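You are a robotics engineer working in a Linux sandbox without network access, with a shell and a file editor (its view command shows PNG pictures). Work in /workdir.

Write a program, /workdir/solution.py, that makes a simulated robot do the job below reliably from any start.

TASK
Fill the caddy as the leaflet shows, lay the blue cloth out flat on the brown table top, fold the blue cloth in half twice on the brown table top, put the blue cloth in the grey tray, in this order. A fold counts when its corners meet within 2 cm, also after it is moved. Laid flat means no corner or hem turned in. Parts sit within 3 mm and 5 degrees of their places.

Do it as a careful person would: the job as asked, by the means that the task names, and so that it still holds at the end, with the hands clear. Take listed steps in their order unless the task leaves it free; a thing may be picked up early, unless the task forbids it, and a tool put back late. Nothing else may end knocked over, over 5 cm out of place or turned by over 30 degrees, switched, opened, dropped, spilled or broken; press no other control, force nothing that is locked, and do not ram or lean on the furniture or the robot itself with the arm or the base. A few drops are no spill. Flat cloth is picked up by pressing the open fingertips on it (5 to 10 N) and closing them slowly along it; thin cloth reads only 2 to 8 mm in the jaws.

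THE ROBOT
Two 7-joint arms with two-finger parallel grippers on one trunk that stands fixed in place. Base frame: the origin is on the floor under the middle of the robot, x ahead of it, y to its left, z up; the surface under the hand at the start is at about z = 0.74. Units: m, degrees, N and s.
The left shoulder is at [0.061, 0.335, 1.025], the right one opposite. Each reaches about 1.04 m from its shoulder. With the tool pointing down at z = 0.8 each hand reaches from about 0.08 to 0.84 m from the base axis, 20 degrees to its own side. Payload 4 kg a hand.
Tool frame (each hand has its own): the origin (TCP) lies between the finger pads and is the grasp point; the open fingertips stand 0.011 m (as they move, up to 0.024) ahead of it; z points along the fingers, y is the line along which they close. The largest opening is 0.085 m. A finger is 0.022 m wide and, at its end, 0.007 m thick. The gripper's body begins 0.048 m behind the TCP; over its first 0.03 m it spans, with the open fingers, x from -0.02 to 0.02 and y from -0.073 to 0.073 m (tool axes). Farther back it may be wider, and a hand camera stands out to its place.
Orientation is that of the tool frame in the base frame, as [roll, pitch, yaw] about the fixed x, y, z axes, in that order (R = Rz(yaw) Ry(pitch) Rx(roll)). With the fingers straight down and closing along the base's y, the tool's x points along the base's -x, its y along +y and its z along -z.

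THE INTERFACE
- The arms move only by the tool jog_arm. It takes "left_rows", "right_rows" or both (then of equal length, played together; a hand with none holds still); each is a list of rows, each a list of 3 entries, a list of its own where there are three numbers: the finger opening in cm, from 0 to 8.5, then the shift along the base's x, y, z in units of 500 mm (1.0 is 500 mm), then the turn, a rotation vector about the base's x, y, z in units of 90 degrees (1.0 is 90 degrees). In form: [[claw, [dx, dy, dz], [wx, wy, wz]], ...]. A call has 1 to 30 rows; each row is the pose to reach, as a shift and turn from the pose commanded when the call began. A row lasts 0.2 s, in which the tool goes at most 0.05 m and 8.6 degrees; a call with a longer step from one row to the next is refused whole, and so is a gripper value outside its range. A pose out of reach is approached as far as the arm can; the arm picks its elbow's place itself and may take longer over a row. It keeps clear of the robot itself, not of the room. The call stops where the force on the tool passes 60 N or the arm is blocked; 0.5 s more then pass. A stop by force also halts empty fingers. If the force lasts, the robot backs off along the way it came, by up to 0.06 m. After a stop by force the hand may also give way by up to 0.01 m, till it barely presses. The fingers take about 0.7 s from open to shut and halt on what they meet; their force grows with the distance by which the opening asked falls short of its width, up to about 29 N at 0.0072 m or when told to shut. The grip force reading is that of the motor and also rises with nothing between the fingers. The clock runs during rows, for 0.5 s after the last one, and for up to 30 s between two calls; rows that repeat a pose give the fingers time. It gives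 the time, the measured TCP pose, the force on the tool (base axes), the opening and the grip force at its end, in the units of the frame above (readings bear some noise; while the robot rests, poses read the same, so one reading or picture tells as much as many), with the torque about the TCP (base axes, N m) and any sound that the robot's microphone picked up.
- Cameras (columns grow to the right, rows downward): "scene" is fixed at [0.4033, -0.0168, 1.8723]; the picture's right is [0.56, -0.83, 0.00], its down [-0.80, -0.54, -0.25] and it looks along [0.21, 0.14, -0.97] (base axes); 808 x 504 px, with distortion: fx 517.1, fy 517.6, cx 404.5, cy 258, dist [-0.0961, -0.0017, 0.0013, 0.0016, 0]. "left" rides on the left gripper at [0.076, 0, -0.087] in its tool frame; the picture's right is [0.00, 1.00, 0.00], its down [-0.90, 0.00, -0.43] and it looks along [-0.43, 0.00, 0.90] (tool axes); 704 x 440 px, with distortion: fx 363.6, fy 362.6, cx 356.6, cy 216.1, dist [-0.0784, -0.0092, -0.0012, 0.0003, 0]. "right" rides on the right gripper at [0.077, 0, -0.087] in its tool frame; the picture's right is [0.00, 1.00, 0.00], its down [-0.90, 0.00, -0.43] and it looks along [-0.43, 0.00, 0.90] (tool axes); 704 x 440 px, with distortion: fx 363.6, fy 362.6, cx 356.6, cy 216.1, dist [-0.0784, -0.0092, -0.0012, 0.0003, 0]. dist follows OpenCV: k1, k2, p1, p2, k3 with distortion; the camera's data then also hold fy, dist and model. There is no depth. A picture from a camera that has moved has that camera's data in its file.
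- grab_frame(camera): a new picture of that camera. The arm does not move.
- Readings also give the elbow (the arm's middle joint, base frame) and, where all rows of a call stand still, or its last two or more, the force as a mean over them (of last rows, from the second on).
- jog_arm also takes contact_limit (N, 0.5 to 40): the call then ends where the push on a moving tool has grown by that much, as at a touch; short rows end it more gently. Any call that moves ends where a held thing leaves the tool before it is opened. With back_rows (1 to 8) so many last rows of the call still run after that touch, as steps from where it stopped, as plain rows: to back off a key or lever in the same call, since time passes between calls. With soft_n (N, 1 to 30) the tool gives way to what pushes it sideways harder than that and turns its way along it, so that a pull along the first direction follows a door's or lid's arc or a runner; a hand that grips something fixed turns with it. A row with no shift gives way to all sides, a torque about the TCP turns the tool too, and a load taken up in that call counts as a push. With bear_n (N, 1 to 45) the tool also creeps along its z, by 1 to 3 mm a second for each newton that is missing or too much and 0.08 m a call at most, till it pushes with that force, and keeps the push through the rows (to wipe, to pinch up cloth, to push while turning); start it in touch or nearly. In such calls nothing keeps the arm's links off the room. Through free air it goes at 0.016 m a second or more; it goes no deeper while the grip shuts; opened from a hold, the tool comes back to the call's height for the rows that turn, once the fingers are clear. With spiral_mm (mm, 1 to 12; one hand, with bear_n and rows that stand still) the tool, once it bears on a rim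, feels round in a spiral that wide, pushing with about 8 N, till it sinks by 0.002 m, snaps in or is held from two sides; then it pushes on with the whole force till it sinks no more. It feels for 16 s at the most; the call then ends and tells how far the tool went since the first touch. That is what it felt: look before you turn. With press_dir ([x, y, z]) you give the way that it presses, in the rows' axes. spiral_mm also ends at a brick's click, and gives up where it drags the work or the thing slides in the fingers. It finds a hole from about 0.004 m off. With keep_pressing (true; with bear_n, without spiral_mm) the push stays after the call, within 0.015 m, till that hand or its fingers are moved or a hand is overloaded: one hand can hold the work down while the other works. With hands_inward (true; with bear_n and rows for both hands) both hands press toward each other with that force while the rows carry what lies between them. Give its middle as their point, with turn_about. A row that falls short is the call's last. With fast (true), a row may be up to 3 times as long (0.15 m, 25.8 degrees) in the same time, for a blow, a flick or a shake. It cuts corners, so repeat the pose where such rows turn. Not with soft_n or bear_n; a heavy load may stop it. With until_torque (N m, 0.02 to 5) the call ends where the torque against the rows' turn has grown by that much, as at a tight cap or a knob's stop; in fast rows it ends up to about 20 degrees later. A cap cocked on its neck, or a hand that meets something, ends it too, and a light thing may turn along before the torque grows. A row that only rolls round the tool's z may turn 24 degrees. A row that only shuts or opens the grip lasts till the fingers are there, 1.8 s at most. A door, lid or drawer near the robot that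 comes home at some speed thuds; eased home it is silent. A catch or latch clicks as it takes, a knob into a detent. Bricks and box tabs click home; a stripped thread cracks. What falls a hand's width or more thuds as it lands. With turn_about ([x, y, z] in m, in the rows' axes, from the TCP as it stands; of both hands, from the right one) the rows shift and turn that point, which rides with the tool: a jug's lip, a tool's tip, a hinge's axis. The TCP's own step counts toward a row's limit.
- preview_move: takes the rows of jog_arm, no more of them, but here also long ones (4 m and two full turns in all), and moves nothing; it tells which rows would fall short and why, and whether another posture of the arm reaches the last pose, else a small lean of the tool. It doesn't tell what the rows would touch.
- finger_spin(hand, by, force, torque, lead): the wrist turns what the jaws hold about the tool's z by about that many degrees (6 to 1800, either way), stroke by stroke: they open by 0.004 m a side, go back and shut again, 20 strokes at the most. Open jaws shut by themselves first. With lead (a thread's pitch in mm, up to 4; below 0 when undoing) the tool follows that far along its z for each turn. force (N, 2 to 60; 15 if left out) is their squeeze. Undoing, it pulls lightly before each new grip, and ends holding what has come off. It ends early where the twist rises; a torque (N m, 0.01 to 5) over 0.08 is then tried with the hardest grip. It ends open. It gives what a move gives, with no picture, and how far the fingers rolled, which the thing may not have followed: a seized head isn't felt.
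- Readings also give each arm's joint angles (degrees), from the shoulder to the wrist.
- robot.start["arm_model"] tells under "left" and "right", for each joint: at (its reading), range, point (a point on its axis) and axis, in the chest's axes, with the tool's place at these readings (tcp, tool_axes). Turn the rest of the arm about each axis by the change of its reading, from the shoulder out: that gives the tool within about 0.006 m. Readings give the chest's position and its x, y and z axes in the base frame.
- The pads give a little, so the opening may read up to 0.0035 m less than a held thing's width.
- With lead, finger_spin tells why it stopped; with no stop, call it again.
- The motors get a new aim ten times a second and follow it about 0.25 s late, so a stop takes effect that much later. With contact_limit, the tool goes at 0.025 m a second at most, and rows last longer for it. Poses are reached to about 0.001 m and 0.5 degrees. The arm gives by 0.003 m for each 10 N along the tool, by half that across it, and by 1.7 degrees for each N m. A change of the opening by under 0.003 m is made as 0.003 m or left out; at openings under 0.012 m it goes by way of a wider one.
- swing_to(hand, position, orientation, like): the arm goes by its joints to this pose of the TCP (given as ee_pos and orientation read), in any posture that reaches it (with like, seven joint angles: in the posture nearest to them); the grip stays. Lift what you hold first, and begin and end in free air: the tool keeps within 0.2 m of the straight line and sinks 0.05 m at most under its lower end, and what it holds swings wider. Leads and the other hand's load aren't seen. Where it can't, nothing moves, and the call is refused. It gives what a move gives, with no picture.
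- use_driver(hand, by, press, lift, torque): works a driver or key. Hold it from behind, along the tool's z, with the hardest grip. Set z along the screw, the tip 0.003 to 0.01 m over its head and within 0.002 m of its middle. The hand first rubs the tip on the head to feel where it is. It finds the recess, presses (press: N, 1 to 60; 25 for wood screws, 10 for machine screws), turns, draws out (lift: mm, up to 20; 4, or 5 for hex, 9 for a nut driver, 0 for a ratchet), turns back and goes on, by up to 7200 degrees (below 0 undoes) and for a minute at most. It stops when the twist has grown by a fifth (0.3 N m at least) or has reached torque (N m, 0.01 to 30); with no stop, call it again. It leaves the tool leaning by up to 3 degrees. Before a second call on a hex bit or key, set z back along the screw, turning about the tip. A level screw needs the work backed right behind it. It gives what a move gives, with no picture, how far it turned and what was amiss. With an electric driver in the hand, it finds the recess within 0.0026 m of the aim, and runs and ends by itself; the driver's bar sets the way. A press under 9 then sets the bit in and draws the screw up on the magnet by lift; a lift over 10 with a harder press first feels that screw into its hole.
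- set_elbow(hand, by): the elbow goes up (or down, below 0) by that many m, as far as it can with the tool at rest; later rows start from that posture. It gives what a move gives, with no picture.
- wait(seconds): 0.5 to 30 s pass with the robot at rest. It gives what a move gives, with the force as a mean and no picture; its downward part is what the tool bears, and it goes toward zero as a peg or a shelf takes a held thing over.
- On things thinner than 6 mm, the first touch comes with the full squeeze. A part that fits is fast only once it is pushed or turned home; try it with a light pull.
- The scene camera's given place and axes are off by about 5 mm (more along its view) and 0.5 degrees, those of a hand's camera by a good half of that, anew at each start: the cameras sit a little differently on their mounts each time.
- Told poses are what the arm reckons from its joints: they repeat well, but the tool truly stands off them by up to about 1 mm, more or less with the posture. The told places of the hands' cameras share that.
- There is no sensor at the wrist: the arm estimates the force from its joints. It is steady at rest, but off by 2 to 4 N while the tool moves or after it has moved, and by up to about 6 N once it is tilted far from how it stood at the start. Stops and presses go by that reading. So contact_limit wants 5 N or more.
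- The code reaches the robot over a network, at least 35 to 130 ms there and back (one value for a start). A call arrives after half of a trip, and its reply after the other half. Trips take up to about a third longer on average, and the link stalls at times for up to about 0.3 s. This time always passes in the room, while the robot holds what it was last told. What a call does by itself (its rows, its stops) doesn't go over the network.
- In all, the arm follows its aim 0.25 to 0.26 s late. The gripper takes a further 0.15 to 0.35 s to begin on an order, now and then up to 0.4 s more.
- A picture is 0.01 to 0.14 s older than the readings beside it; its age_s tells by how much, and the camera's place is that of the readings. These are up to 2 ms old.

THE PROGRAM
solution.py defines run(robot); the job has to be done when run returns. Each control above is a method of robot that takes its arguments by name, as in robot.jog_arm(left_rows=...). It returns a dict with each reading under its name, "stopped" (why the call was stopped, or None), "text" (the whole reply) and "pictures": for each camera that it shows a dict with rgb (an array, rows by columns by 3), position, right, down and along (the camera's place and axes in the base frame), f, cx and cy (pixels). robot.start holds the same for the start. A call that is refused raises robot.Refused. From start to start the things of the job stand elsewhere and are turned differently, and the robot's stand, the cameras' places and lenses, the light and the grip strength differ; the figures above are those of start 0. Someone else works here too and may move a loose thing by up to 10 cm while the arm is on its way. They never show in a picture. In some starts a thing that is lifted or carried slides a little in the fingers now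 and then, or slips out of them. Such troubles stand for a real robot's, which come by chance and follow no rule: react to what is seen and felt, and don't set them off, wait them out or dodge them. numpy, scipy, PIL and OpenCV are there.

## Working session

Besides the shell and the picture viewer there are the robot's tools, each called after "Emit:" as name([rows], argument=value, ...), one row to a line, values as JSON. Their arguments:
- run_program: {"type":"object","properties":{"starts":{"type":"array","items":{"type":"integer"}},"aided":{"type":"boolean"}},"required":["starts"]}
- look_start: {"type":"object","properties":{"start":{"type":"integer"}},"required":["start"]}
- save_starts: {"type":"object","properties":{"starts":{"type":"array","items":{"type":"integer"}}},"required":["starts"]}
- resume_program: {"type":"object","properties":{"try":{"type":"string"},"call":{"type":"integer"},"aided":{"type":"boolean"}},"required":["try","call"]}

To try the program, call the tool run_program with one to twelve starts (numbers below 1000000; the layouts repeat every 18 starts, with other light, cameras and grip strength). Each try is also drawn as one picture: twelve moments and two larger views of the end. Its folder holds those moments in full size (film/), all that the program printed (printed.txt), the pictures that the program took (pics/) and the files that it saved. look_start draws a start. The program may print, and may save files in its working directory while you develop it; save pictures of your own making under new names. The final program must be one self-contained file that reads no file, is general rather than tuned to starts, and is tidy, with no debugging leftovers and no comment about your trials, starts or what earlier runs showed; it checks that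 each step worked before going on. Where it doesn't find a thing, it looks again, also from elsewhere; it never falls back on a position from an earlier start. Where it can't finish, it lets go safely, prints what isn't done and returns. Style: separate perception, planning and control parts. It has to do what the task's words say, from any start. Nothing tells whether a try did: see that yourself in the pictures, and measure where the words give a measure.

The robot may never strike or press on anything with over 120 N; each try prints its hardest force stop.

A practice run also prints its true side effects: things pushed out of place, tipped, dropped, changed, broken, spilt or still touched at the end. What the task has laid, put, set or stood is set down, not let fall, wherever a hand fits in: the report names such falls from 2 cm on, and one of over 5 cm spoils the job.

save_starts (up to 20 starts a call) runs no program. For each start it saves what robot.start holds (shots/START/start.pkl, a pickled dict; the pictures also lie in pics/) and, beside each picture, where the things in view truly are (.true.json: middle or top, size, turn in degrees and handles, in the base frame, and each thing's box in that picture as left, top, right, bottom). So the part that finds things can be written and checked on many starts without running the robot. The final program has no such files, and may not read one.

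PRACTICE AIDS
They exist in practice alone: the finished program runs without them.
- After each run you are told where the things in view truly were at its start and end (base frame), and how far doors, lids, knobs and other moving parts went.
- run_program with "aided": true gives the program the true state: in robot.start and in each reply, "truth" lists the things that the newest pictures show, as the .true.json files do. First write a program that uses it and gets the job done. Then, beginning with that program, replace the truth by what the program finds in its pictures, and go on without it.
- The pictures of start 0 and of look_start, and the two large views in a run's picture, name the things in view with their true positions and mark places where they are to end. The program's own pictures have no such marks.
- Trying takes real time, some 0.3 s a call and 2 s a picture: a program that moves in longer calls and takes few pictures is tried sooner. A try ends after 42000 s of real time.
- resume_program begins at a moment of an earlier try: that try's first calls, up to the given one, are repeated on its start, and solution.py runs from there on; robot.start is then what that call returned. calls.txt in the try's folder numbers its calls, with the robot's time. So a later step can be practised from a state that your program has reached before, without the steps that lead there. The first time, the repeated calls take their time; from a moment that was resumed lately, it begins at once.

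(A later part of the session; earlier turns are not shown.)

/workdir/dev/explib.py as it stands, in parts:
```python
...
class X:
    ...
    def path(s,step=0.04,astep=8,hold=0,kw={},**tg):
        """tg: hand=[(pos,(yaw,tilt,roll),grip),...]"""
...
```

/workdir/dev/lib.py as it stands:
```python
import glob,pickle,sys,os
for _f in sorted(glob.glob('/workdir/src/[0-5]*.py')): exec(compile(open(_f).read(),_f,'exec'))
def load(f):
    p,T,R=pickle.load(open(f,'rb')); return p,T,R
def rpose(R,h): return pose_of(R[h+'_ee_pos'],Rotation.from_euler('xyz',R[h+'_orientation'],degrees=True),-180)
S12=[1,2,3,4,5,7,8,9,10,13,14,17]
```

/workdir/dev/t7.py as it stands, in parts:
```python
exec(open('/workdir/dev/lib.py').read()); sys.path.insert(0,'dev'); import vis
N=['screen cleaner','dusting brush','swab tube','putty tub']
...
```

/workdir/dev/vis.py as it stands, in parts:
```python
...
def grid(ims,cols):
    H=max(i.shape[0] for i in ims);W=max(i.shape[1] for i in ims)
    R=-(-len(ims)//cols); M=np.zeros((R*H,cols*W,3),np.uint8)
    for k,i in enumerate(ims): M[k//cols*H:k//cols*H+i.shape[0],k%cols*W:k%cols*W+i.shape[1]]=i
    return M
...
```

Emit:
run_program(starts=[18,20,22,23,24,26,29,30,31,33,34,35], aided=true)

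```text
start 18: the program ran to its end; ended at 83 s after 61 calls; force stops 0; side effects: none; picture: runs/017_start18/film.png
truly, at the start (base frame, m): cleaning caddy middle [0.731, 0.481, 0.755], turned 69.0 degrees; screen cleaner middle [0.421, 0.219, 0.791], turned 99.0 degrees; dusting brush middle [0.473, 0.325, 0.783], turned 155.0 degrees; swab tube middle [0.617, 0.494, 0.782], turned -68.0 degrees; putty tub middle [0.439, 0.49, 0.769], turned 89.0 degrees; blue cloth middle [0.575, 0.139, 0.758], its own corners [[0.476, 0.161, 0.745], [0.53, 0.139, 0.741], [0.619, 0.032, 0.77], [0.6, 0.256, 0.741]], 22% lying open; brown table top top [0.74, -0.18, 0.74], turned -90.0 degrees; cloth tray top [0.652, -0.163, 0.744], turned -66.0 degrees; grey tray middle [0.652, -0.163, 0.752], turned -66.0 degrees; white spacer middle [0.49, -0.36, 0.751], turned -90.0 degrees; white spacer middle [0.565, -0.36, 0.751], turned -90.0 degrees
truly, at the end (base frame, m): cleaning caddy middle [0.732, 0.479, 0.755], turned 69.0 degrees; screen cleaner middle [0.705, 0.409, 0.799], turned -173.0 degrees; dusting brush middle [0.723, 0.454, 0.791], turned -137.0 degrees; swab tube middle [0.739, 0.495, 0.79], turned -15.0 degrees; putty tub middle [0.758, 0.544, 0.777], turned 139.0 degrees; blue cloth middle [0.575, 0.139, 0.758], its own corners [[0.476, 0.161, 0.745], [0.53, 0.139, 0.741], [0.619, 0.032, 0.77], [0.6, 0.256, 0.741]], 22% lying open; brown table top top [0.74, -0.18, 0.74], turned -90.0 degrees; cloth tray top [0.652, -0.163, 0.744], turned -66.0 degrees; teal plug middle [0.818, 0.633, 0.746], turned -90.0 degrees; teal patch lead middle [0.708, 0.653, 0.743]; teal plug middle [0.818, 0.673, 0.746], turned -90.0 degrees; black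 usb plug middle [0.816, 0.721, 0.744], turned -90.0 degrees; black usb lead middle [0.722, 0.741, 0.743]; black usb plug middle [0.816, 0.761, 0.744], turned -90.0 degrees; white spacer middle [0.49, -0.36, 0.751], turned -90.0 degrees; pink plug middle [0.818, 0.809, 0.746], turned -90.0 degrees

start 20: the program ran to its end; ended at 83 s after 59 calls; force stops 0; side effects: none; picture: runs/017_start20/film.png
truly, at the start (base frame, m): cleaning caddy middle [0.568, 0.234, 0.755], turned -131.0 degrees; screen cleaner middle [0.552, 0.385, 0.791], turned 133.0 degrees; dusting brush middle [0.387, 0.131, 0.783], turned -68.0 degrees; swab tube middle [0.356, 0.247, 0.782], turned 47.0 degrees; putty tub middle [0.76, 0.407, 0.769], turned -140.0 degrees; blue cloth middle [0.506, 0.041, 0.759], its own corners [[0.406, 0.075, 0.754], [0.452, 0.044, 0.741], [0.563, -0.05, 0.741], [0.509, 0.131, 0.745]], 21% lying open; brown table top top [0.69, -0.23, 0.74], turned -90.0 degrees; cloth tray top [0.535, -0.213, 0.744], turned -99.0 degrees; grey tray middle [0.535, -0.213, 0.752], turned -99.0 degrees; white spacer middle [0.515, -0.41, 0.751], turned -90.0 degrees; teal patch lead middle [0.657, 0.603, 0.743]; white spacer middle [0.44, -0.41, 0.751], turned -90.0 degrees; white spacer middle [0.515, -0.456, 0.751], turned -90.0 degrees
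truly, at the end (base frame, m): cleaning caddy middle [0.569, 0.235, 0.755], turned -131.0 degrees; screen cleaner middle [0.617, 0.29, 0.799], turned -5.0 degrees; dusting brush middle [0.586, 0.256, 0.791], turned -164.0 degrees; swab tube middle [0.557, 0.223, 0.79], turned -69.0 degrees; putty tub middle [0.522, 0.183, 0.777], turned 84.0 degrees; blue cloth middle [0.506, 0.041, 0.759], its own corners [[0.406, 0.075, 0.754], [0.452, 0.044, 0.741], [0.563, -0.05, 0.741], [0.509, 0.131, 0.745]], 21% lying open; brown table top top [0.69, -0.23, 0.74], turned -90.0 degrees; cloth tray top [0.535, -0.213, 0.744], turned -99.0 degrees; white spacer middle [0.44, -0.41, 0.751], turned -90.0 degrees; white spacer middle [0.515, -0.41, 0.751], turned -90.0 degrees; white spacer middle [0.44, -0.456, 0.751], turned -90.0 degrees; white spacer middle [0.515, -0.456, 0.751], turned -90.0 degrees; white spacer middle [0.44, -0.502, 0.751], turned -90.0 degrees; white spacer middle [0.515, -0.502, 0.751], turned -90.0 degrees; grey tray middle [0.535, -0.213, 0.752], turned -99.0 degrees; white spacer middle [0.44, -0.548, 0.751], turned -90.0 degrees

start 22: the program ran to its end; ended at 82 s after 59 calls; force stops 0; side effects: none; picture: runs/017_start22/film.png
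truly, at the start (base frame, m): cleaning caddy middle [0.654, 0.294, 0.755], turned -174.0 degrees; screen cleaner middle [0.432, 0.329, 0.791], turned 137.0 degrees; dusting brush middle [0.657, 0.418, 0.783], turned 87.0 degrees; swab tube middle [0.39, 0.445, 0.782], turned 154.0 degrees; putty tub middle [0.577, 0.405, 0.769], turned 59.0 degrees; blue cloth middle [0.551, 0.102, 0.755], its own corners [[0.445, 0.133, 0.747], [0.479, 0.061, 0.741], [0.615, 0.013, 0.741], [0.612, 0.153, 0.756]], 30% lying open; brown table top top [0.74, -0.23, 0.74], turned -90.0 degrees; cloth tray top [0.636, -0.237, 0.744], turned -89.0 degrees; grey tray middle [0.636, -0.237, 0.752], turned -89.0 degrees; white spacer middle [0.565, -0.41, 0.751], turned -90.0 degrees; white spacer middle [0.49, -0.41, 0.751], turned -90.0 degrees; white spacer middle [0.565, -0.456, 0.751], turned -90.0 degrees; white spacer middle [0.49, -0.456, 0.751], turned -90.0 degrees
truly, at the end (base frame, m): cleaning caddy middle [0.654, 0.294, 0.755], turned -174.0 degrees; screen cleaner middle [0.728, 0.302, 0.799], turned -9.0 degrees; dusting brush middle [0.68, 0.297, 0.791], turned -68.0 degrees; swab tube middle [0.637, 0.293, 0.79], turned -13.0 degrees; putty tub middle [0.584, 0.286, 0.777], turned -102.0 degrees; blue cloth middle [0.551, 0.102, 0.755], its own corners [[0.445, 0.133, 0.747], [0.479, 0.061, 0.741], [0.615, 0.013, 0.741], [0.612, 0.153, 0.756]], 30% lying open; brown table top top [0.74, -0.23, 0.74], turned -90.0 degrees; cloth tray top [0.636, -0.237, 0.744], turned -89.0 degrees; white spacer middle [0.49, -0.41, 0.751], turned -90.0 degrees; white spacer middle [0.49, -0.456, 0.751], turned -90.0 degrees; white spacer middle [0.565, -0.41, 0.751], turned -90.0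 degrees; white spacer middle [0.565, -0.456, 0.751], turned -90.0 degrees; white spacer middle [0.49, -0.502, 0.751], turned -90.0 degrees; white spacer middle [0.565, -0.502, 0.751], turned -90.0 degrees; white spacer middle [0.49, -0.548, 0.751], turned -90.0 degrees; teal patch lead middle [0.707, 0.603, 0.743]

start 23: the program ran to its end; ended at 82 s after 59 calls; force stops 0; side effects: none; picture: runs/017_start23/film.png
truly, at the start (base frame, m): cleaning caddy middle [0.619, 0.257, 0.755], turned 92.0 degrees; screen cleaner middle [0.692, 0.459, 0.791], turned -90.0 degrees; dusting brush middle [0.321, 0.142, 0.783], turned 99.0 degrees; swab tube middle [0.386, 0.277, 0.782], turned 50.0 degrees; putty tub middle [0.389, 0.176, 0.769], turned -147.0 degrees; blue cloth middle [0.53, 0.057, 0.759], its own corners [[0.41, 0.061, 0.751], [0.467, 0.027, 0.741], [0.615, -0.001, 0.741], [0.551, 0.126, 0.748]], 26% lying open; brown table top top [0.64, -0.23, 0.74], turned -90.0 degrees; cloth tray top [0.456, -0.233, 0.744], turned -55.0 degrees; grey tray middle [0.456, -0.233, 0.752], turned -55.0 degrees; white spacer middle [0.465, -0.41, 0.751], turned -90.0 degrees; white spacer middle [0.39, -0.41, 0.751], turned -90.0 degrees
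truly, at the end (base frame, m): cleaning caddy middle [0.619, 0.257, 0.755], turned 92.0 degrees; screen cleaner middle [0.621, 0.184, 0.799], turned -12.0 degrees; dusting brush middle [0.619, 0.231, 0.791], turned -155.0 degrees; swab tube middle [0.618, 0.276, 0.79], turned 152.0 degrees; putty tub middle [0.617, 0.327, 0.777], turned -26.0 degrees; blue cloth middle [0.53, 0.057, 0.759], its own corners [[0.41, 0.061, 0.751], [0.467, 0.027, 0.741], [0.615, -0.001, 0.741], [0.551, 0.126, 0.748]], 26% lying open; brown table top top [0.64, -0.23, 0.74], turned -90.0 degrees; cloth tray top [0.456, -0.233, 0.744], turned -55.0 degrees; caddy leaflet middle [0.845, 0.164, 0.873], turned -111.0 degrees; white spacer middle [0.465, -0.41, 0.751], turned -90.0 degrees; white spacer middle [0.39, -0.41, 0.751], turned -90.0 degrees; teal plug middle [0.718, 0.583, 0.746], turned -90.0 degrees; teal patch lead middle [0.608, 0.603, 0.743]; white spacer middle [0.465, -0.456, 0.751], turned -90.0 degrees; white spacer middle [0.39, -0.456, 0.751], turned -90.0 degrees; grey tray middle [0.456, -0.233, 0.752], turned -55.0 degrees

start 24: the program ran to its end; ended at 92 s after 63 calls; force stops 0; side effects: none; picture: runs/017_start24/film.png
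truly, at the start (base frame, m): cleaning caddy middle [0.583, 0.378, 0.755], turned 85.0 degrees; screen cleaner middle [0.423, 0.256, 0.791], turned 108.0 degrees; dusting brush middle [0.661, 0.474, 0.783], turned 160.0 degrees; swab tube middle [0.506, 0.349, 0.782], turned 158.0 degrees; putty tub middle [0.406, 0.433, 0.769], turned -33.0 degrees; blue cloth middle [0.585, 0.12, 0.756], its own corners [[0.484, 0.163, 0.746], [0.54, 0.124, 0.741], [0.625, 0.011, 0.741], [0.605, 0.227, 0.741]], 23% lying open; brown table top top [0.74, -0.18, 0.74], turned -90.0 degrees; cloth tray top [0.692, -0.145, 0.744], turned -83.0 degrees; teal patch lead middle [0.707, 0.653, 0.743]; grey tray middle [0.692, -0.145, 0.752], turned -83.0 degrees; white spacer middle [0.49, -0.36, 0.751], turned -90.0 degrees
truly, at the end (base frame, m): cleaning caddy middle [0.583, 0.372, 0.755], turned 86.0 degrees; screen cleaner middle [0.577, 0.298, 0.799], turned -148.0 degrees; dusting brush middle [0.58, 0.346, 0.791], turned -155.0 degrees; swab tube middle [0.585, 0.39, 0.79], turned -118.0 degrees; putty tub middle [0.588, 0.447, 0.784], turned 27.0 degrees; blue cloth middle [0.585, 0.12, 0.756], its own corners [[0.484, 0.163, 0.746], [0.54, 0.124, 0.741], [0.625, 0.011, 0.741], [0.605, 0.227, 0.741]], 23% lying open; brown table top top [0.74, -0.18, 0.74], turned -90.0 degrees; cloth tray top [0.692, -0.145, 0.744], turned -83.0 degrees; teal patch lead middle [0.707, 0.653, 0.743]; white spacer middle [0.49, -0.36, 0.751], turned -90.0 degrees; white spacer middle [0.49, -0.406, 0.751], turned -90.0 degrees; white spacer middle [0.49, -0.452, 0.751], turned -90.0 degrees; white spacer middle [0.565, -0.36, 0.751], turned -90.0 degrees; white spacer middle [0.565, -0.406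, 0.751], turned -90.0 degrees; caddy leaflet middle [0.878, 0.28, 0.873], turned -103.0 degrees; white spacer middle [0.49, -0.498, 0.751], turned -90.0 degrees

start 26: the program ran to its end; ended at 80 s after 59 calls; force stops 0; side effects: none; picture: runs/017_start26/film.png
truly, at the start (base frame, m): cleaning caddy middle [0.697, 0.301, 0.755], turned 84.0 degrees; screen cleaner middle [0.551, 0.275, 0.791], turned -152.0 degrees; dusting brush middle [0.609, 0.248, 0.783], turned -102.0 degrees; swab tube middle [0.459, 0.438, 0.782], turned 78.0 degrees; putty tub middle [0.46, 0.356, 0.769], turned 67.0 degrees; blue cloth middle [0.619, 0.092, 0.756], its own corners [[0.514, 0.145, 0.747], [0.554, 0.108, 0.741], [0.661, -0.002, 0.741], [0.751, 0.135, 0.768]], 28% lying open; brown table top top [0.74, -0.18, 0.74], turned -90.0 degrees; cloth tray top [0.518, -0.133, 0.744], turned -83.0 degrees; grey tray middle [0.518, -0.133, 0.752], turned -83.0 degrees; white spacer middle [0.565, -0.36, 0.751], turned -90.0 degrees; white spacer middle [0.49, -0.36, 0.751], turned -90.0 degrees; white spacer middle [0.565, -0.406, 0.751], turned -90.0 degrees; white spacer middle [0.49, -0.406, 0.751], turned -90.0 degrees; white spacer middle [0.565, -0.452, 0.751], turned -90.0 degrees; white spacer middle [0.49, -0.452, 0.751], turned -90.0 degrees
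truly, at the end (base frame, m): cleaning caddy middle [0.697, 0.301, 0.755], turned 84.0 degrees; screen cleaner middle [0.689, 0.228, 0.799], turned -26.0 degrees; dusting brush middle [0.694, 0.275, 0.791], turned -51.0 degrees; swab tube middle [0.699, 0.318, 0.79], turned 142.0 degrees; putty tub middle [0.704, 0.371, 0.777], turned 148.0 degrees; blue cloth middle [0.619, 0.092, 0.756], its own corners [[0.514, 0.145, 0.747], [0.554, 0.108, 0.741], [0.661, -0.002, 0.741], [0.751, 0.135, 0.768]], 28% lying open; brown table top top [0.74, -0.18, 0.74], turned -90.0 degrees; cloth tray top [0.518, -0.133, 0.744], turned -83.0 degrees; caddy leaflet middle [0.938, 0.276, 0.873], turned -75.0 degrees; white spacer middle [0.49, -0.36, 0.751], turned -90.0 degrees; white spacer middle [0.49, -0.406, 0.751], turned -90.0 degrees; teal patch lead middle [0.708, 0.653, 0.743]; white spacer middle [0.49, -0.452, 0.751], turned -90.0 degrees; white spacer middle [0.565, -0.36, 0.751], turned -90.0 degrees; teal plug middle [0.818, 0.633, 0.746], turned -90.0 degrees; white spacer middle [0.565, -0.406, 0.751], turned -90.0 degrees

start 29: the program ran to its end; ended at 87 s after 65 calls; force stops 0; side effects: none; picture: runs/017_start29/film.png
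truly, at the start (base frame, m): cleaning caddy middle [0.578, 0.442, 0.755], turned 157.0 degrees; screen cleaner middle [0.525, 0.315, 0.791], turned 55.0 degrees; dusting brush middle [0.406, 0.325, 0.783], turned -17.0 degrees; swab tube middle [0.574, 0.174, 0.782], turned 64.0 degrees; putty tub middle [0.41, 0.239, 0.769], turned 51.0 degrees; blue cloth middle [0.538, 0.027, 0.756], its own corners [[0.422, 0.051, 0.748], [0.466, -0.01, 0.741], [0.607, -0.041, 0.741], [0.575, 0.08, 0.748]], 28% lying open; brown table top top [0.69, -0.28, 0.74], turned -90.0 degrees; cloth tray top [0.665, -0.371, 0.744], turned -90.0 degrees; teal patch lead middle [0.658, 0.553, 0.743]; white spacer middle [0.44, -0.46, 0.751], turned -90.0 degrees; white spacer middle [0.515, -0.46, 0.751], turned -90.0 degrees; grey tray middle [0.665, -0.371, 0.752], turned -90.0 degrees
truly, at the end (base frame, m): cleaning caddy middle [0.578, 0.442, 0.755], turned 157.0 degrees; screen cleaner middle [0.646, 0.413, 0.799], turned -151.0 degrees; dusting brush middle [0.602, 0.433, 0.791], turned 162.0 degrees; swab tube middle [0.562, 0.449, 0.79], turned -122.0 degrees; putty tub middle [0.513, 0.469, 0.777], turned -133.0 degrees; blue cloth middle [0.538, 0.027, 0.756], its own corners [[0.422, 0.051, 0.748], [0.466, -0.01, 0.741], [0.607, -0.041, 0.741], [0.575, 0.08, 0.748]], 28% lying open; brown table top top [0.69, -0.28, 0.74], turned -90.0 degrees; cloth tray top [0.665, -0.371, 0.744], turned -90.0 degrees; teal patch lead middle [0.658, 0.553, 0.743]; black usb lead middle [0.672, 0.641, 0.743]; teal plug middle [0.768, 0.533, 0.746], turned -90.0 degrees; teal plug middle [0.768, 0.573, 0.746], turned -90.0 degrees; white spacer middle [0.44, -0.46, 0.751], turned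 -90.0 degrees; white spacer middle [0.515, -0.46, 0.751], turned -90.0 degrees; pink patch lead middle [0.658, 0.729, 0.743]; black usb plug middle [0.766, 0.621, 0.744], turned -90.0 degrees

start 30: the program ran to its end; ended at 78 s after 59 calls; force stops 0; side effects: none; picture: runs/017_start30/film.png
truly, at the start (base frame, m): cleaning caddy middle [0.63, 0.287, 0.755], turned -119.0 degrees; screen cleaner middle [0.437, 0.405, 0.791], turned -56.0 degrees; dusting brush middle [0.482, 0.186, 0.783], turned -170.0 degrees; swab tube middle [0.518, 0.414, 0.782], turned 124.0 degrees; putty tub middle [0.478, 0.249, 0.769], turned -113.0 degrees; blue cloth middle [0.49, 0.069, 0.761], its own corners [[0.388, 0.103, 0.752], [0.441, 0.065, 0.741], [0.524, -0.033, 0.741], [0.485, 0.125, 0.747]], 22% lying open; brown table top top [0.69, -0.23, 0.74], turned -90.0 degrees; cloth tray top [0.555, -0.206, 0.744], turned -108.0 degrees; grey tray middle [0.555, -0.206, 0.752], turned -108.0 degrees; white spacer middle [0.44, -0.41, 0.751], turned -90.0 degrees; white spacer middle [0.515, -0.41, 0.751], turned -90.0 degrees
truly, at the end (base frame, m): cleaning caddy middle [0.63, 0.287, 0.755], turned -119.0 degrees; screen cleaner middle [0.666, 0.352, 0.799], turned 175.0 degrees; dusting brush middle [0.643, 0.31, 0.791], turned 136.0 degrees; swab tube middle [0.622, 0.271, 0.79], turned -4.0 degrees; putty tub middle [0.596, 0.226, 0.777], turned 144.0 degrees; blue cloth middle [0.49, 0.069, 0.761], its own corners [[0.388, 0.103, 0.752], [0.441, 0.065, 0.741], [0.524, -0.033, 0.741], [0.485, 0.125, 0.747]], 22% lying open; brown table top top [0.69, -0.23, 0.74], turned -90.0 degrees; cloth tray top [0.555, -0.206, 0.744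], turned -108.0 degrees; caddy leaflet middle [0.886, 0.243, 0.873], turned -91.0 degrees; white spacer middle [0.44, -0.41, 0.751], turned -90.0 degrees; white spacer middle [0.515, -0.41, 0.751], turned -90.0 degrees; white spacer middle [0.44, -0.456, 0.751], turned -90.0 degrees; white spacer middle [0.515, -0.456, 0.751], turned -90.0 degrees; white spacer middle [0.44, -0.502, 0.751], turned -90.0 degrees; white spacer middle [0.515, -0.502, 0.751], turned -90.0 degrees; grey tray middle [0.555, -0.206, 0.752], turned -108.0 degrees

start 31: the program ran to its end; ended at 83 s after 59 calls; force stops 0; side effects: none; picture: runs/017_start31/film.png
truly, at the start (base frame, m): cleaning caddy middle [0.671, 0.33, 0.755], turned -104.0 degrees; screen cleaner middle [0.446, 0.169, 0.791], turned -174.0 degrees; dusting brush middle [0.562, 0.397, 0.783], turned 104.0 degrees; swab tube middle [0.482, 0.349, 0.782], turned 21.0 degrees; putty tub middle [0.535, 0.245, 0.769], turned 34.0 degrees; blue cloth middle [0.543, 0.061, 0.756], its own corners [[0.434, 0.132, 0.748], [0.466, 0.064, 0.741], [0.576, -0.028, 0.744], [0.655, 0.148, 0.742]], 35% lying open; brown table top top [0.74, -0.23, 0.74], turned -90.0 degrees; cloth tray top [0.593, -0.241, 0.744], turned -87.0 degrees; grey tray middle [0.593, -0.241, 0.752], turned -87.0 degrees; white spacer middle [0.565, -0.41, 0.751], turned -90.0 degrees; white spacer middle [0.49, -0.41, 0.751], turned -90.0 degrees; white spacer middle [0.565, -0.456, 0.751], turned -90.0 degrees; white spacer middle [0.49, -0.456, 0.751], turned -90.0 degrees
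truly, at the end (base frame, m): cleaning caddy middle [0.671, 0.33, 0.755], turned -104.0 degrees; screen cleaner middle [0.689, 0.401, 0.799], turned 102.0 degrees; dusting brush middle [0.678, 0.355, 0.791], turned -5.0 degrees; swab tube middle [0.667, 0.313, 0.79], turned -86.0 degrees; putty tub middle [0.654, 0.262, 0.777], turned -58.0 degrees; blue cloth middle [0.543, 0.061, 0.756], its own corners [[0.434, 0.132, 0.748], [0.466, 0.064, 0.741], [0.576, -0.028, 0.744], [0.655, 0.148, 0.742]], 35% lying open; brown table top top [0.74, -0.23, 0.74], turned -90.0 degrees; cloth tray top [0.593, -0.241, 0.744], turned -87.0 degrees; caddy leaflet middle [0.895, 0.253, 0.873], turned -93.0 degrees; white spacer middle [0.49, -0.41, 0.751], turned -90.0 degrees; white spacer middle [0.49, -0.456, 0.751], turned -90.0 degrees; white spacer middle [0.565, -0.41, 0.751], turned -90.0 degrees; white spacer middle [0.565, -0.456, 0.751], turned -90.0 degrees; white spacer middle [0.49, -0.502, 0.751], turned -90.0 degrees; grey tray middle [0.593, -0.241, 0.752], turned -87.0 degrees; white spacer middle [0.565, -0.502, 0.751], turned -90.0 degrees

start 33: the program ran to its end; ended at 76 s after 59 calls; force stops 0; side effects: none; picture: runs/017_start33/film.png
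truly, at the start (base frame, m): cleaning caddy middle [0.608, 0.244, 0.755], turned 81.0 degrees; screen cleaner middle [0.442, 0.204, 0.791], turned 168.0 degrees; dusting brush middle [0.555, 0.396, 0.783], turned 97.0 degrees; swab tube middle [0.523, 0.234, 0.782], turned -57.0 degrees; putty tub middle [0.473, 0.383, 0.769], turned -13.0 degrees; blue cloth middle [0.559, 0.059, 0.755], its own corners [[0.454, 0.121, 0.741], [0.496, 0.068, 0.741], [0.622, -0.032, 0.741], [0.609, 0.131, 0.742]], 26% lying open; brown table top top [0.69, -0.23, 0.74], turned -90.0 degrees; cloth tray top [0.624, -0.199, 0.744], turned -109.0 degrees; grey tray middle [0.624, -0.199, 0.752], turned -109.0 degrees; caddy leaflet middle [0.794, 0.268, 0.873], turned -87.0 degrees; white spacer middle [0.515, -0.41, 0.751], turned -90.0 degrees; white spacer middle [0.44, -0.41, 0.751], turned -90.0 degrees
truly, at the end (base frame, m): cleaning caddy middle [0.608, 0.244, 0.755], turned 81.0 degrees; screen cleaner middle [0.596, 0.171, 0.799], turned -92.0 degrees; dusting brush middle [0.603, 0.219, 0.791], turned -170.0 degrees; swab tube middle [0.611, 0.261, 0.79], turned 35.0 degrees; putty tub middle [0.619, 0.313, 0.777], turned 58.0 degrees; blue cloth middle [0.559, 0.059, 0.755], its own corners [[0.454, 0.121, 0.741], [0.496, 0.068, 0.741], [0.622, -0.032, 0.741], [0.609, 0.131, 0.742]], 26% lying open; brown table top top [0.69, -0.23, 0.74], turned -90.0 degrees; cloth tray top [0.624, -0.199, 0.744], turned -109.0 degrees; caddy leaflet middle [0.794, 0.268, 0.873], turned -87.0 degrees; white spacer middle [0.44, -0.41, 0.751], turned -90.0 degrees; white spacer middle [0.515, -0.41, 0.751], turned -90.0 degrees; white spacer middle [0.44, -0.456, 0.751], turned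 -90.0 degrees; white spacer middle [0.515, -0.456, 0.751], turned -90.0 degrees; teal patch lead middle [0.658, 0.603, 0.743]; white spacer middle [0.44, -0.502, 0.751], turned -90.0 degrees; white spacer middle [0.515, -0.502, 0.751], turned -90.0 degrees

start 34: the program ran to its end; ended at 76 s after 59 calls; force stops 0; side effects: none; picture: runs/017_start34/film.png
truly, at the start (base frame, m): cleaning caddy middle [0.645, 0.336, 0.755], turned 32.0 degrees; screen cleaner middle [0.785, 0.55, 0.791], turned -178.0 degrees; dusting brush middle [0.553, 0.447, 0.783], turned 99.0 degrees; swab tube middle [0.737, 0.459, 0.782], turned 168.0 degrees; putty tub middle [0.476, 0.469, 0.769], turned 62.0 degrees; blue cloth middle [0.564, 0.142, 0.758], its own corners [[0.464, 0.179, 0.743], [0.513, 0.122, 0.741], [0.597, 0.037, 0.741], [0.568, 0.236, 0.741]], 22% lying open; brown table top top [0.74, -0.13, 0.74], turned -90.0 degrees; cloth tray top [0.617, -0.106, 0.744], turned -84.0 degrees; grey tray middle [0.617, -0.106, 0.752], turned -84.0 degrees; teal patch lead middle [0.707, 0.703, 0.743]; white spacer middle [0.49, -0.31, 0.751], turned -90.0 degrees; white spacer middle [0.565, -0.31, 0.751], turned -90.0 degrees; white spacer middle [0.49, -0.356, 0.751], turned -90.0 degrees; black usb lead middle [0.722, 0.791, 0.743]; white spacer middle [0.565, -0.356, 0.751], turned -90.0 degrees; teal plug middle [0.818, 0.683, 0.746], turned -90.0 degrees
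truly, at the end (base frame, m): cleaning caddy middle [0.645, 0.336, 0.755], turned 32.0 degrees; screen cleaner middle [0.583, 0.296, 0.799], turned -159.0 degrees; dusting brush middle [0.622, 0.322, 0.791], turned 116.0 degrees; swab tube middle [0.659, 0.346, 0.79], turned -169.0 degrees; putty tub middle [0.704, 0.373, 0.777], turned 80.0 degrees; blue cloth middle [0.564, 0.142, 0.758], its own corners [[0.464, 0.179, 0.743], [0.513, 0.122, 0.741], [0.597, 0.037, 0.741], [0.568, 0.236, 0.741]], 22% lying open; brown table top top [0.74, -0.13, 0.74], turned -90.0 degrees; cloth tray top [0.617, -0.106, 0.744], turned -84.0 degrees; caddy leaflet middle [0.915, 0.292, 0.873], turned -87.0 degrees; white spacer middle [0.49, -0.356, 0.751], turned -90.0 degrees; white spacer middle [0.49, -0.31, 0.751], turned -90.0 degrees; white spacer middle [0.49, -0.402, 0.751], turned -90.0 degrees; white spacer middle [0.49, -0.448, 0.751], turned -90.0 degrees; white spacer middle [0.565, -0.356, 0.751], turned -90.0 degrees; white spacer middle [0.565, -0.31, 0.751], turned -90.0 degrees; white spacer middle [0.565, -0.402, 0.751], turned -90.0 degrees

start 35: the program ran to its end; ended at 77 s after 59 calls; force stops 0; side effects: none; picture: runs/017_start35/film.png
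truly, at the start (base frame, m): cleaning caddy middle [0.591, 0.309, 0.755], turned 84.0 degrees; screen cleaner middle [0.315, 0.405, 0.791], turned -58.0 degrees; dusting brush middle [0.564, 0.484, 0.783], turned 49.0 degrees; swab tube middle [0.424, 0.272, 0.782], turned -29.0 degrees; putty tub middle [0.474, 0.339, 0.769], turned 178.0 degrees; blue cloth middle [0.524, 0.104, 0.758], its own corners [[0.426, 0.16, 0.75], [0.46, 0.113, 0.741], [0.545, 0.004, 0.741], [0.573, 0.146, 0.753]], 26% lying open; brown table top top [0.64, -0.18, 0.74], turned -90.0 degrees; cloth tray top [0.463, -0.182, 0.744], turned -86.0 degrees; grey tray middle [0.463, -0.182, 0.752], turned -86.0 degrees; white spacer middle [0.465, -0.36, 0.751], turned -90.0 degrees; white spacer middle [0.39, -0.36, 0.751], turned -90.0 degrees; white spacer middle [0.465, -0.406, 0.751], turned -90.0 degrees; white spacer middle [0.39, -0.406, 0.751], turned -90.0 degrees; teal patch lead middle [0.608, 0.653, 0.743]
truly, at the end (base frame, m): cleaning caddy middle [0.591, 0.309, 0.755], turned 84.0 degrees; screen cleaner middle [0.583, 0.235, 0.799], turned 12.0 degrees; dusting brush middle [0.588, 0.282, 0.791], turned 114.0 degrees; swab tube middle [0.593, 0.326, 0.79], turned 68.0 degrees; putty tub middle [0.598, 0.379, 0.777], turned -98.0 degrees; blue cloth middle [0.524, 0.104, 0.758], its own corners [[0.426, 0.16, 0.75], [0.46, 0.113, 0.741], [0.545, 0.004, 0.741], [0.573, 0.146, 0.753]], 26% lying open; brown table top top [0.64, -0.18, 0.74], turned -90.0 degrees; cloth tray top [0.463, -0.182, 0.744], turned -86.0 degrees; caddy leaflet middle [0.834, 0.257, 0.873], turned -91.0 degrees; white spacer middle [0.465, -0.36, 0.751], turned -90.0 degrees; white spacer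 middle [0.465, -0.406, 0.751], turned -90.0 degrees; white spacer middle [0.39, -0.36, 0.751], turned -90.0 degrees; white spacer middle [0.39, -0.406, 0.751], turned -90.0 degrees; teal patch lead middle [0.608, 0.653, 0.743]; white spacer middle [0.465, -0.452, 0.751], turned -90.0 degrees; white spacer middle [0.39, -0.452, 0.751], turned -90.0 degrees
```

```bash
cd /workdir; cat runs/017_start24/log.txt | cut -c1-330; for s in 18 29; do echo == $s; grep -v -e '^grip' -e '^above' -e mount runs/017_start$s/log.txt | cut -c1-200; done; grep -h -e '  part' runs/017_start*/log.txt | awk '{print $2,$3,$4,$5,$6}' | sort | uniq -c | sort -k1,1n | head -20;  grep -h mount runs/017_start*/log.txt | grep -c None
```

```text
mount left [ 2.3  1.3 -1.7 -0.3 -0.1  3.1]
mount right [-0.8  1.2  3.8  0.2 -1.2 -4.6]
grip screen cleaner f5 #15 t19 rt61 |l [423,257,801] F[-2,-1,0] o33.5
above #17 t22 rt75 |l [577,304,922] F[-1,-1,-1] o33.5
  part [  0.  -1. -10.] 0 caddy moved 0.0
  STOP 19 stopped in row 4 (left hand): the force on the tool changed by as much as was asked; the commanded pose now li
down z0.7471 #19 t25 rt87 |l [577,305,807] F[-1,0,-1] o33.1
  end [ 0. -0.  3.] 0
grip dusting brush f17 #27 t37 rt127 |l [661,474,791] F[-2,1,3] o24.1
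above #29 t39 rt140 |l [580,352,911] F[-2,0,0] o24.1
  part [ 1. -1. -7.] 0 caddy moved 0.0
  STOP 31 stopped in row 4 (left hand): the force on the tool changed by as much as was asked; the commanded pose now li
down z0.7486 #31 t42 rt154 |l [580,352,799] F[0,0,0] o24.1
  end [0. 0. 3.] 0
grip swab tube f18 #39 t52 rt184 |l [506,349,803] F[-1,1,0] o29.3
above #41 t55 rt195 |l [585,396,924] F[-2,-1,-1] o29.3
  part [  1.  -2. -21.] 0 caddy moved 0.0
  STOP 43 stopped in row 2 (left hand): the force on the tool changed by as much as was asked; the commanded pose now li
down z0.7691 #43 t58 rt207 |l [586,396,831] F[-1,0,1] o29.3
  STOP 44 stopped in row 3 (left hand): it sank and bears again, or is held from two sides; the commanded pose is now th
t: 61.7
left_ee_pos: [0.5856, 0.3962, 0.8103]
left_orientation: [-179.8, 0.1, 86.1]
left_force: [-1.4, -0.6, 1.6]
left_mean force: [-2.45, 0.14, 5.27]
left_torque: [0.03, -0.27, 0.05]
left_opening: 0.0293
left_finger_force: 18.1
left_joint angles: [-20.1, 46.7, -22.1, 86.1, 20.4, 51.4, -94.7]
left_e
spiral #44 t62 rt222 |l [586,396,810] F[-1,-1,2] o29.3
  STOP 45 stopped in row 1 (left hand): the force on the tool changed by as much as was asked; the commanded pose now li
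down z0.7483 #45 t63 rt229 |l [586,396,810] F[-1,0,1] o29.3
  end [ 0. -1.  3.] 0
grip putty tub f18 #53 t73 rt259 |l [406,434,793] F[-2,0,1] o40.8
above #55 t75 rt270 |l [590,448,914] F[-1,0,0] o40.8
  part [  1.  -2. -23.] 1 caddy moved 0.0
  STOP 57 stopped in row 2 (left hand): the force on the tool changed by as much as was asked; the commanded pose now li
down z0.7694 #57 t78 rt282 |l [590,447,821] F[-2,2,-2] o40.4
  STOP 58 stopped in row 3 (left hand): it sank and bears again, or is held from two sides; the commanded pose is now th
t: 87.4
left_ee_pos: [0.5877, 0.4509, 0.8128]
left_orientation: [179.9, 0.2, 83.2]
left_force: [-1.0, -0.6, -0.3]
left_mean force: [-1.73, 1.31, 6.43]
left_torque: [0.18, -0.26, -0.02]
left_opening: 0.0404
left_finger_force: 15.5
left_joint angles: [-33.2, 51.3, -36.8, 83.3, 33.7, 56.6, -95.3]
left_
spiral #58 t87 rt326 |l [588,451,813] F[-1,-1,0] o40.4
  STOP 59 stopped in row 2 (left hand): the force on the tool changed by as much as was asked; the commanded pose now li
down z0.7589 #59 t89 rt332 |l [588,451,811] F[-2,1,0] o40.4
  end [-2. -0. -1.] 60
== 18
  part [  0.  -1. -10.] 1 caddy moved 0.0
  STOP 19 stopped in row 4 (left hand): the force on the tool changed by as much as was asked; the commanded pose now li
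down z0.7469 #19 t25 rt87 |l [704,412,807] F[1,1,0] o33.3
  end [ 1. -1.  3.] 0
  part [-0. -2. -6.] 1 caddy moved 0.0
  STOP 31 stopped in row 2 (left hand): the force on the tool changed by as much as was asked; the commanded pose now li
down z0.7692 #31 t41 rt144 |l [722,456,819] F[0,0,1] o24.0
  STOP 32 stopped in row 3 (left hand): it sank and bears again, or is held from two sides; the commanded pose is now th
t: 45.1
left_ee_pos: [0.7232, 0.457, 0.7975]
left_orientation: [-179.8, -0.1, 66.4]
left_force: [-0.9, -0.4, 0.7]
left_mean force: [-1.55, 0.02, 5.11]
left_torque: [0.1, -0.14, 0.02]
left_opening: 0.024
left_finger_force: 18.2
left_joint angles: [-16.5, 65.4, -17.9, 44.3, 17.2, 72.3, -62.9]
left_elb
spiral #32 t45 rt167 |l [723,457,798] F[-1,0,1] o24.0
  STOP 33 stopped in row 1 (left hand): the force on the tool changed by as much as was asked; the commanded pose now li
down z0.7475 #33 t46 rt173 |l [723,457,798] F[-1,0,1] o24.0
  end [ 1. -1.  3.] 0
  part [  1.  -1. -21.] 1 caddy moved 0.0
  STOP 45 stopped in row 4 (left hand): the force on the tool changed by as much as was asked; the commanded pose now li
down z0.7485 #45 t62 rt239 |l [738,497,810] F[0,1,1] o29.3
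  end [ 1. -0.  3.] 0
  part [  0.  -2. -22.] 1 caddy moved 0.0
  STOP 57 stopped in row 4 (left hand): the force on the tool changed by as much as was asked; the commanded pose now li
down z0.7475 #57 t79 rt311 |l [758,545,800] F[0,0,1] o40.5
  end [ 1. -2.  3.] 0
== 29
  part [ -0.   0. -10.] 1 caddy moved 0.0
  STOP 19 stopped in row 4 (left hand): the force on the tool changed by as much as was asked; the commanded pose now li
down z0.7480 #19 t25 rt119 |l [646,413,808] F[0,0,1] o33.6
  end [-0. -0.  3.] 0
  part [-0.  0. -6.] 0 caddy moved 0.0
  STOP 33 stopped in row 4 (left hand): the force on the tool changed by as much as was asked; the commanded pose now li
down z0.7477 #33 t46 rt203 |l [602,432,798] F[0,-1,4] o23.6
  end [-0.  1.  3.] 0
  part [  0.  -1. -22.] 0 caddy moved 0.0
  STOP 47 stopped in row 4 (left hand): the force on the tool changed by as much as was asked; the commanded pose now li
down z0.7497 #47 t64 rt285 |l [561,449,812] F[1,-1,2] o29.3
  end [0. 0. 3.] 0
  part [ -0.  -0. -24.] 0 caddy moved 0.0
  STOP 61 stopped in row 4 (left hand): the force on the tool changed by as much as was asked; the commanded pose now li
down z0.7484 #61 t83 rt370 |l [513,469,800] F[0,-1,2] o40.5
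  end [-0. -0.  3.] 0
      1 [ -0. -0. -22.] 0
      1 [ -0. -0. -23.] 0
      1 [ -0. -0. -23.] 1
      1 [ -0. -0. -24.] 0
      1 [ -0. -1. -20.] 0
      1 [ -0. 0. -10.] 0
      1 [ -0. 0. -10.] 1
      1 [ -0. 1. -20.] 1
      1 [ -1. -0. -20.] 0
      1 [ -1. -0. -23.] 1
      1 [ 0. -0. -20.] 1
      1 [ 0. -0. -6.] 0
      1 [ 0. -1. -10.] 0
      1 [ 0. -1. -10.] 1
      1 [ 0. -1. -22.] 0
      1 [ 0. -1. -24.] 0
      1 [ 0. -2. -22.] 1
      1 [ 0. 0. -19.] 0
      1 [ 0. 0. -6.] 0
      1 [ 0. 0. -9.] 1
0
```

```bash
cd /workdir && for s in 18 20 22 23 24 26 29 30 31 33 34 35; do echo -n "$s: "; grep -e '^grip' -e '^down' -e MOVED -e TROUBLE runs/017_start$s/log.txt | awk '/^grip/{printf " | %s %s", $2,$4} /^down/{printf " %s",$2} /MOVED|TROUBLE/{printf " %s",$0}'; echo; done; ls runs/017_start24 | tr '\n' ' '
cat > dev/m.py <<'E'
# m.py out cols scale files...
exec(open('/workdir/dev/lib.py').read()); sys.path.insert(0,'dev'); import vis
ims=[]
for f in sys.argv[4:]:
    im=np.ascontiguousarray(load(f)[0]['rgb'][...,::-1]) if f.endswith('pkl') else cv2.imread(f)
    im=cv2.resize(im,None,fx=float(sys.argv[3]),fy=float(sys.argv[3]),interpolation=cv2.INTER_AREA); cv2.putText(im,'/'.join(f.split('/')[-2:])[9:-4],(2,12),0,.4,(0,255,255),1); ims.append(im)
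cv2.imwrite(sys.argv[1],vis.grid(ims,int(sys.argv[2])))
E
python3 dev/m.py tmp/a.png 3 0.62 runs/017_start24/p*_above.pkl runs/017_start24/p06*after.pkl runs/017_start24/p050*hover.pkl
```

```text
18:  | screen f6 z0.7469 | dusting f19 z0.7692 z0.7475 | swab f17 z0.7485 | putty f18 z0.7475
20:  | screen f4 z0.7460 | dusting f18 z0.7480 | swab f18 z0.7480 | putty f18 z0.7484
22:  | screen f6 z0.7476 | dusting f17 z0.7484 | swab f18 z0.7502 | putty f18 z0.7476
23:  | screen f6 z0.7485 | dusting f19 z0.7476 | swab f17 z0.7475 | putty f17 z0.7479
24:  | screen f5 z0.7471 | dusting f17 z0.7486 | swab f18 z0.7691 z0.7483 | putty f18 z0.7694 z0.7589
26:  | screen f6 z0.7477 | dusting f17 z0.7473 | swab f20 z0.7480 | putty f17 z0.7480
29:  | screen f6 z0.7480 | dusting f18 z0.7477 | swab f17 z0.7497 | putty f18 z0.7484
30:  | screen f7 z0.7473 | dusting f20 z0.7476 | swab f18 z0.7482 | putty f18 z0.7478
31:  | screen f5 z0.7477 | dusting f18 z0.7479 | swab f18 z0.7481 | putty f19 z0.7470
33:  | screen f5 z0.7472 | dusting f20 z0.7476 | swab f19 z0.7483 | putty f18 z0.7480
34:  | screen f6 z0.7480 | dusting f17 z0.7477 | swab f17 z0.7478 | putty f18 z0.7483
35:  | screen f5 z0.7481 | dusting f18 z0.7477 | swab f17 z0.7472 | putty f18 z0.7482
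calls.txt film film.png log.txt p003l_dev_survey.pkl p004r_dev_survey.pkl p006l_dev_survey.pkl p007r_dev_survey.pkl p009l_dev_survey.pkl p010r_dev_survey.pkl p013l_hover.pkl p017l_above.pkl p023l_after.pkl p025l_hover.pkl p029l_above.pkl p035l_after.pkl p037l_hover.pkl p041l_above.pkl p049l_after.pkl p051l_hover.pkl p055l_above.pkl p063l_after.pkl pics printed.txt solution.py Traceback (most recent call last):
  File "/workdir/dev/m.py", line 5, in <module>
    im=np.ascontiguousarray(load(f)[0]['rgb'][...,::-1]) if f.endswith('pkl') else cv2.imread(f)
                            ~~~~^^^
  File "<string>", line 4, in load
FileNotFoundError: [Errno 2] No such file or directory: 'runs/017_start24/p050*hover.pkl'
```

```bash
cd /workdir && python3 dev/m.py tmp/a.png 3 0.62 runs/017_start24/p*_above.pkl runs/017_start24/p06*after.pkl runs/017_start24/p051*hover.pkl
```

```text
(no output)
```

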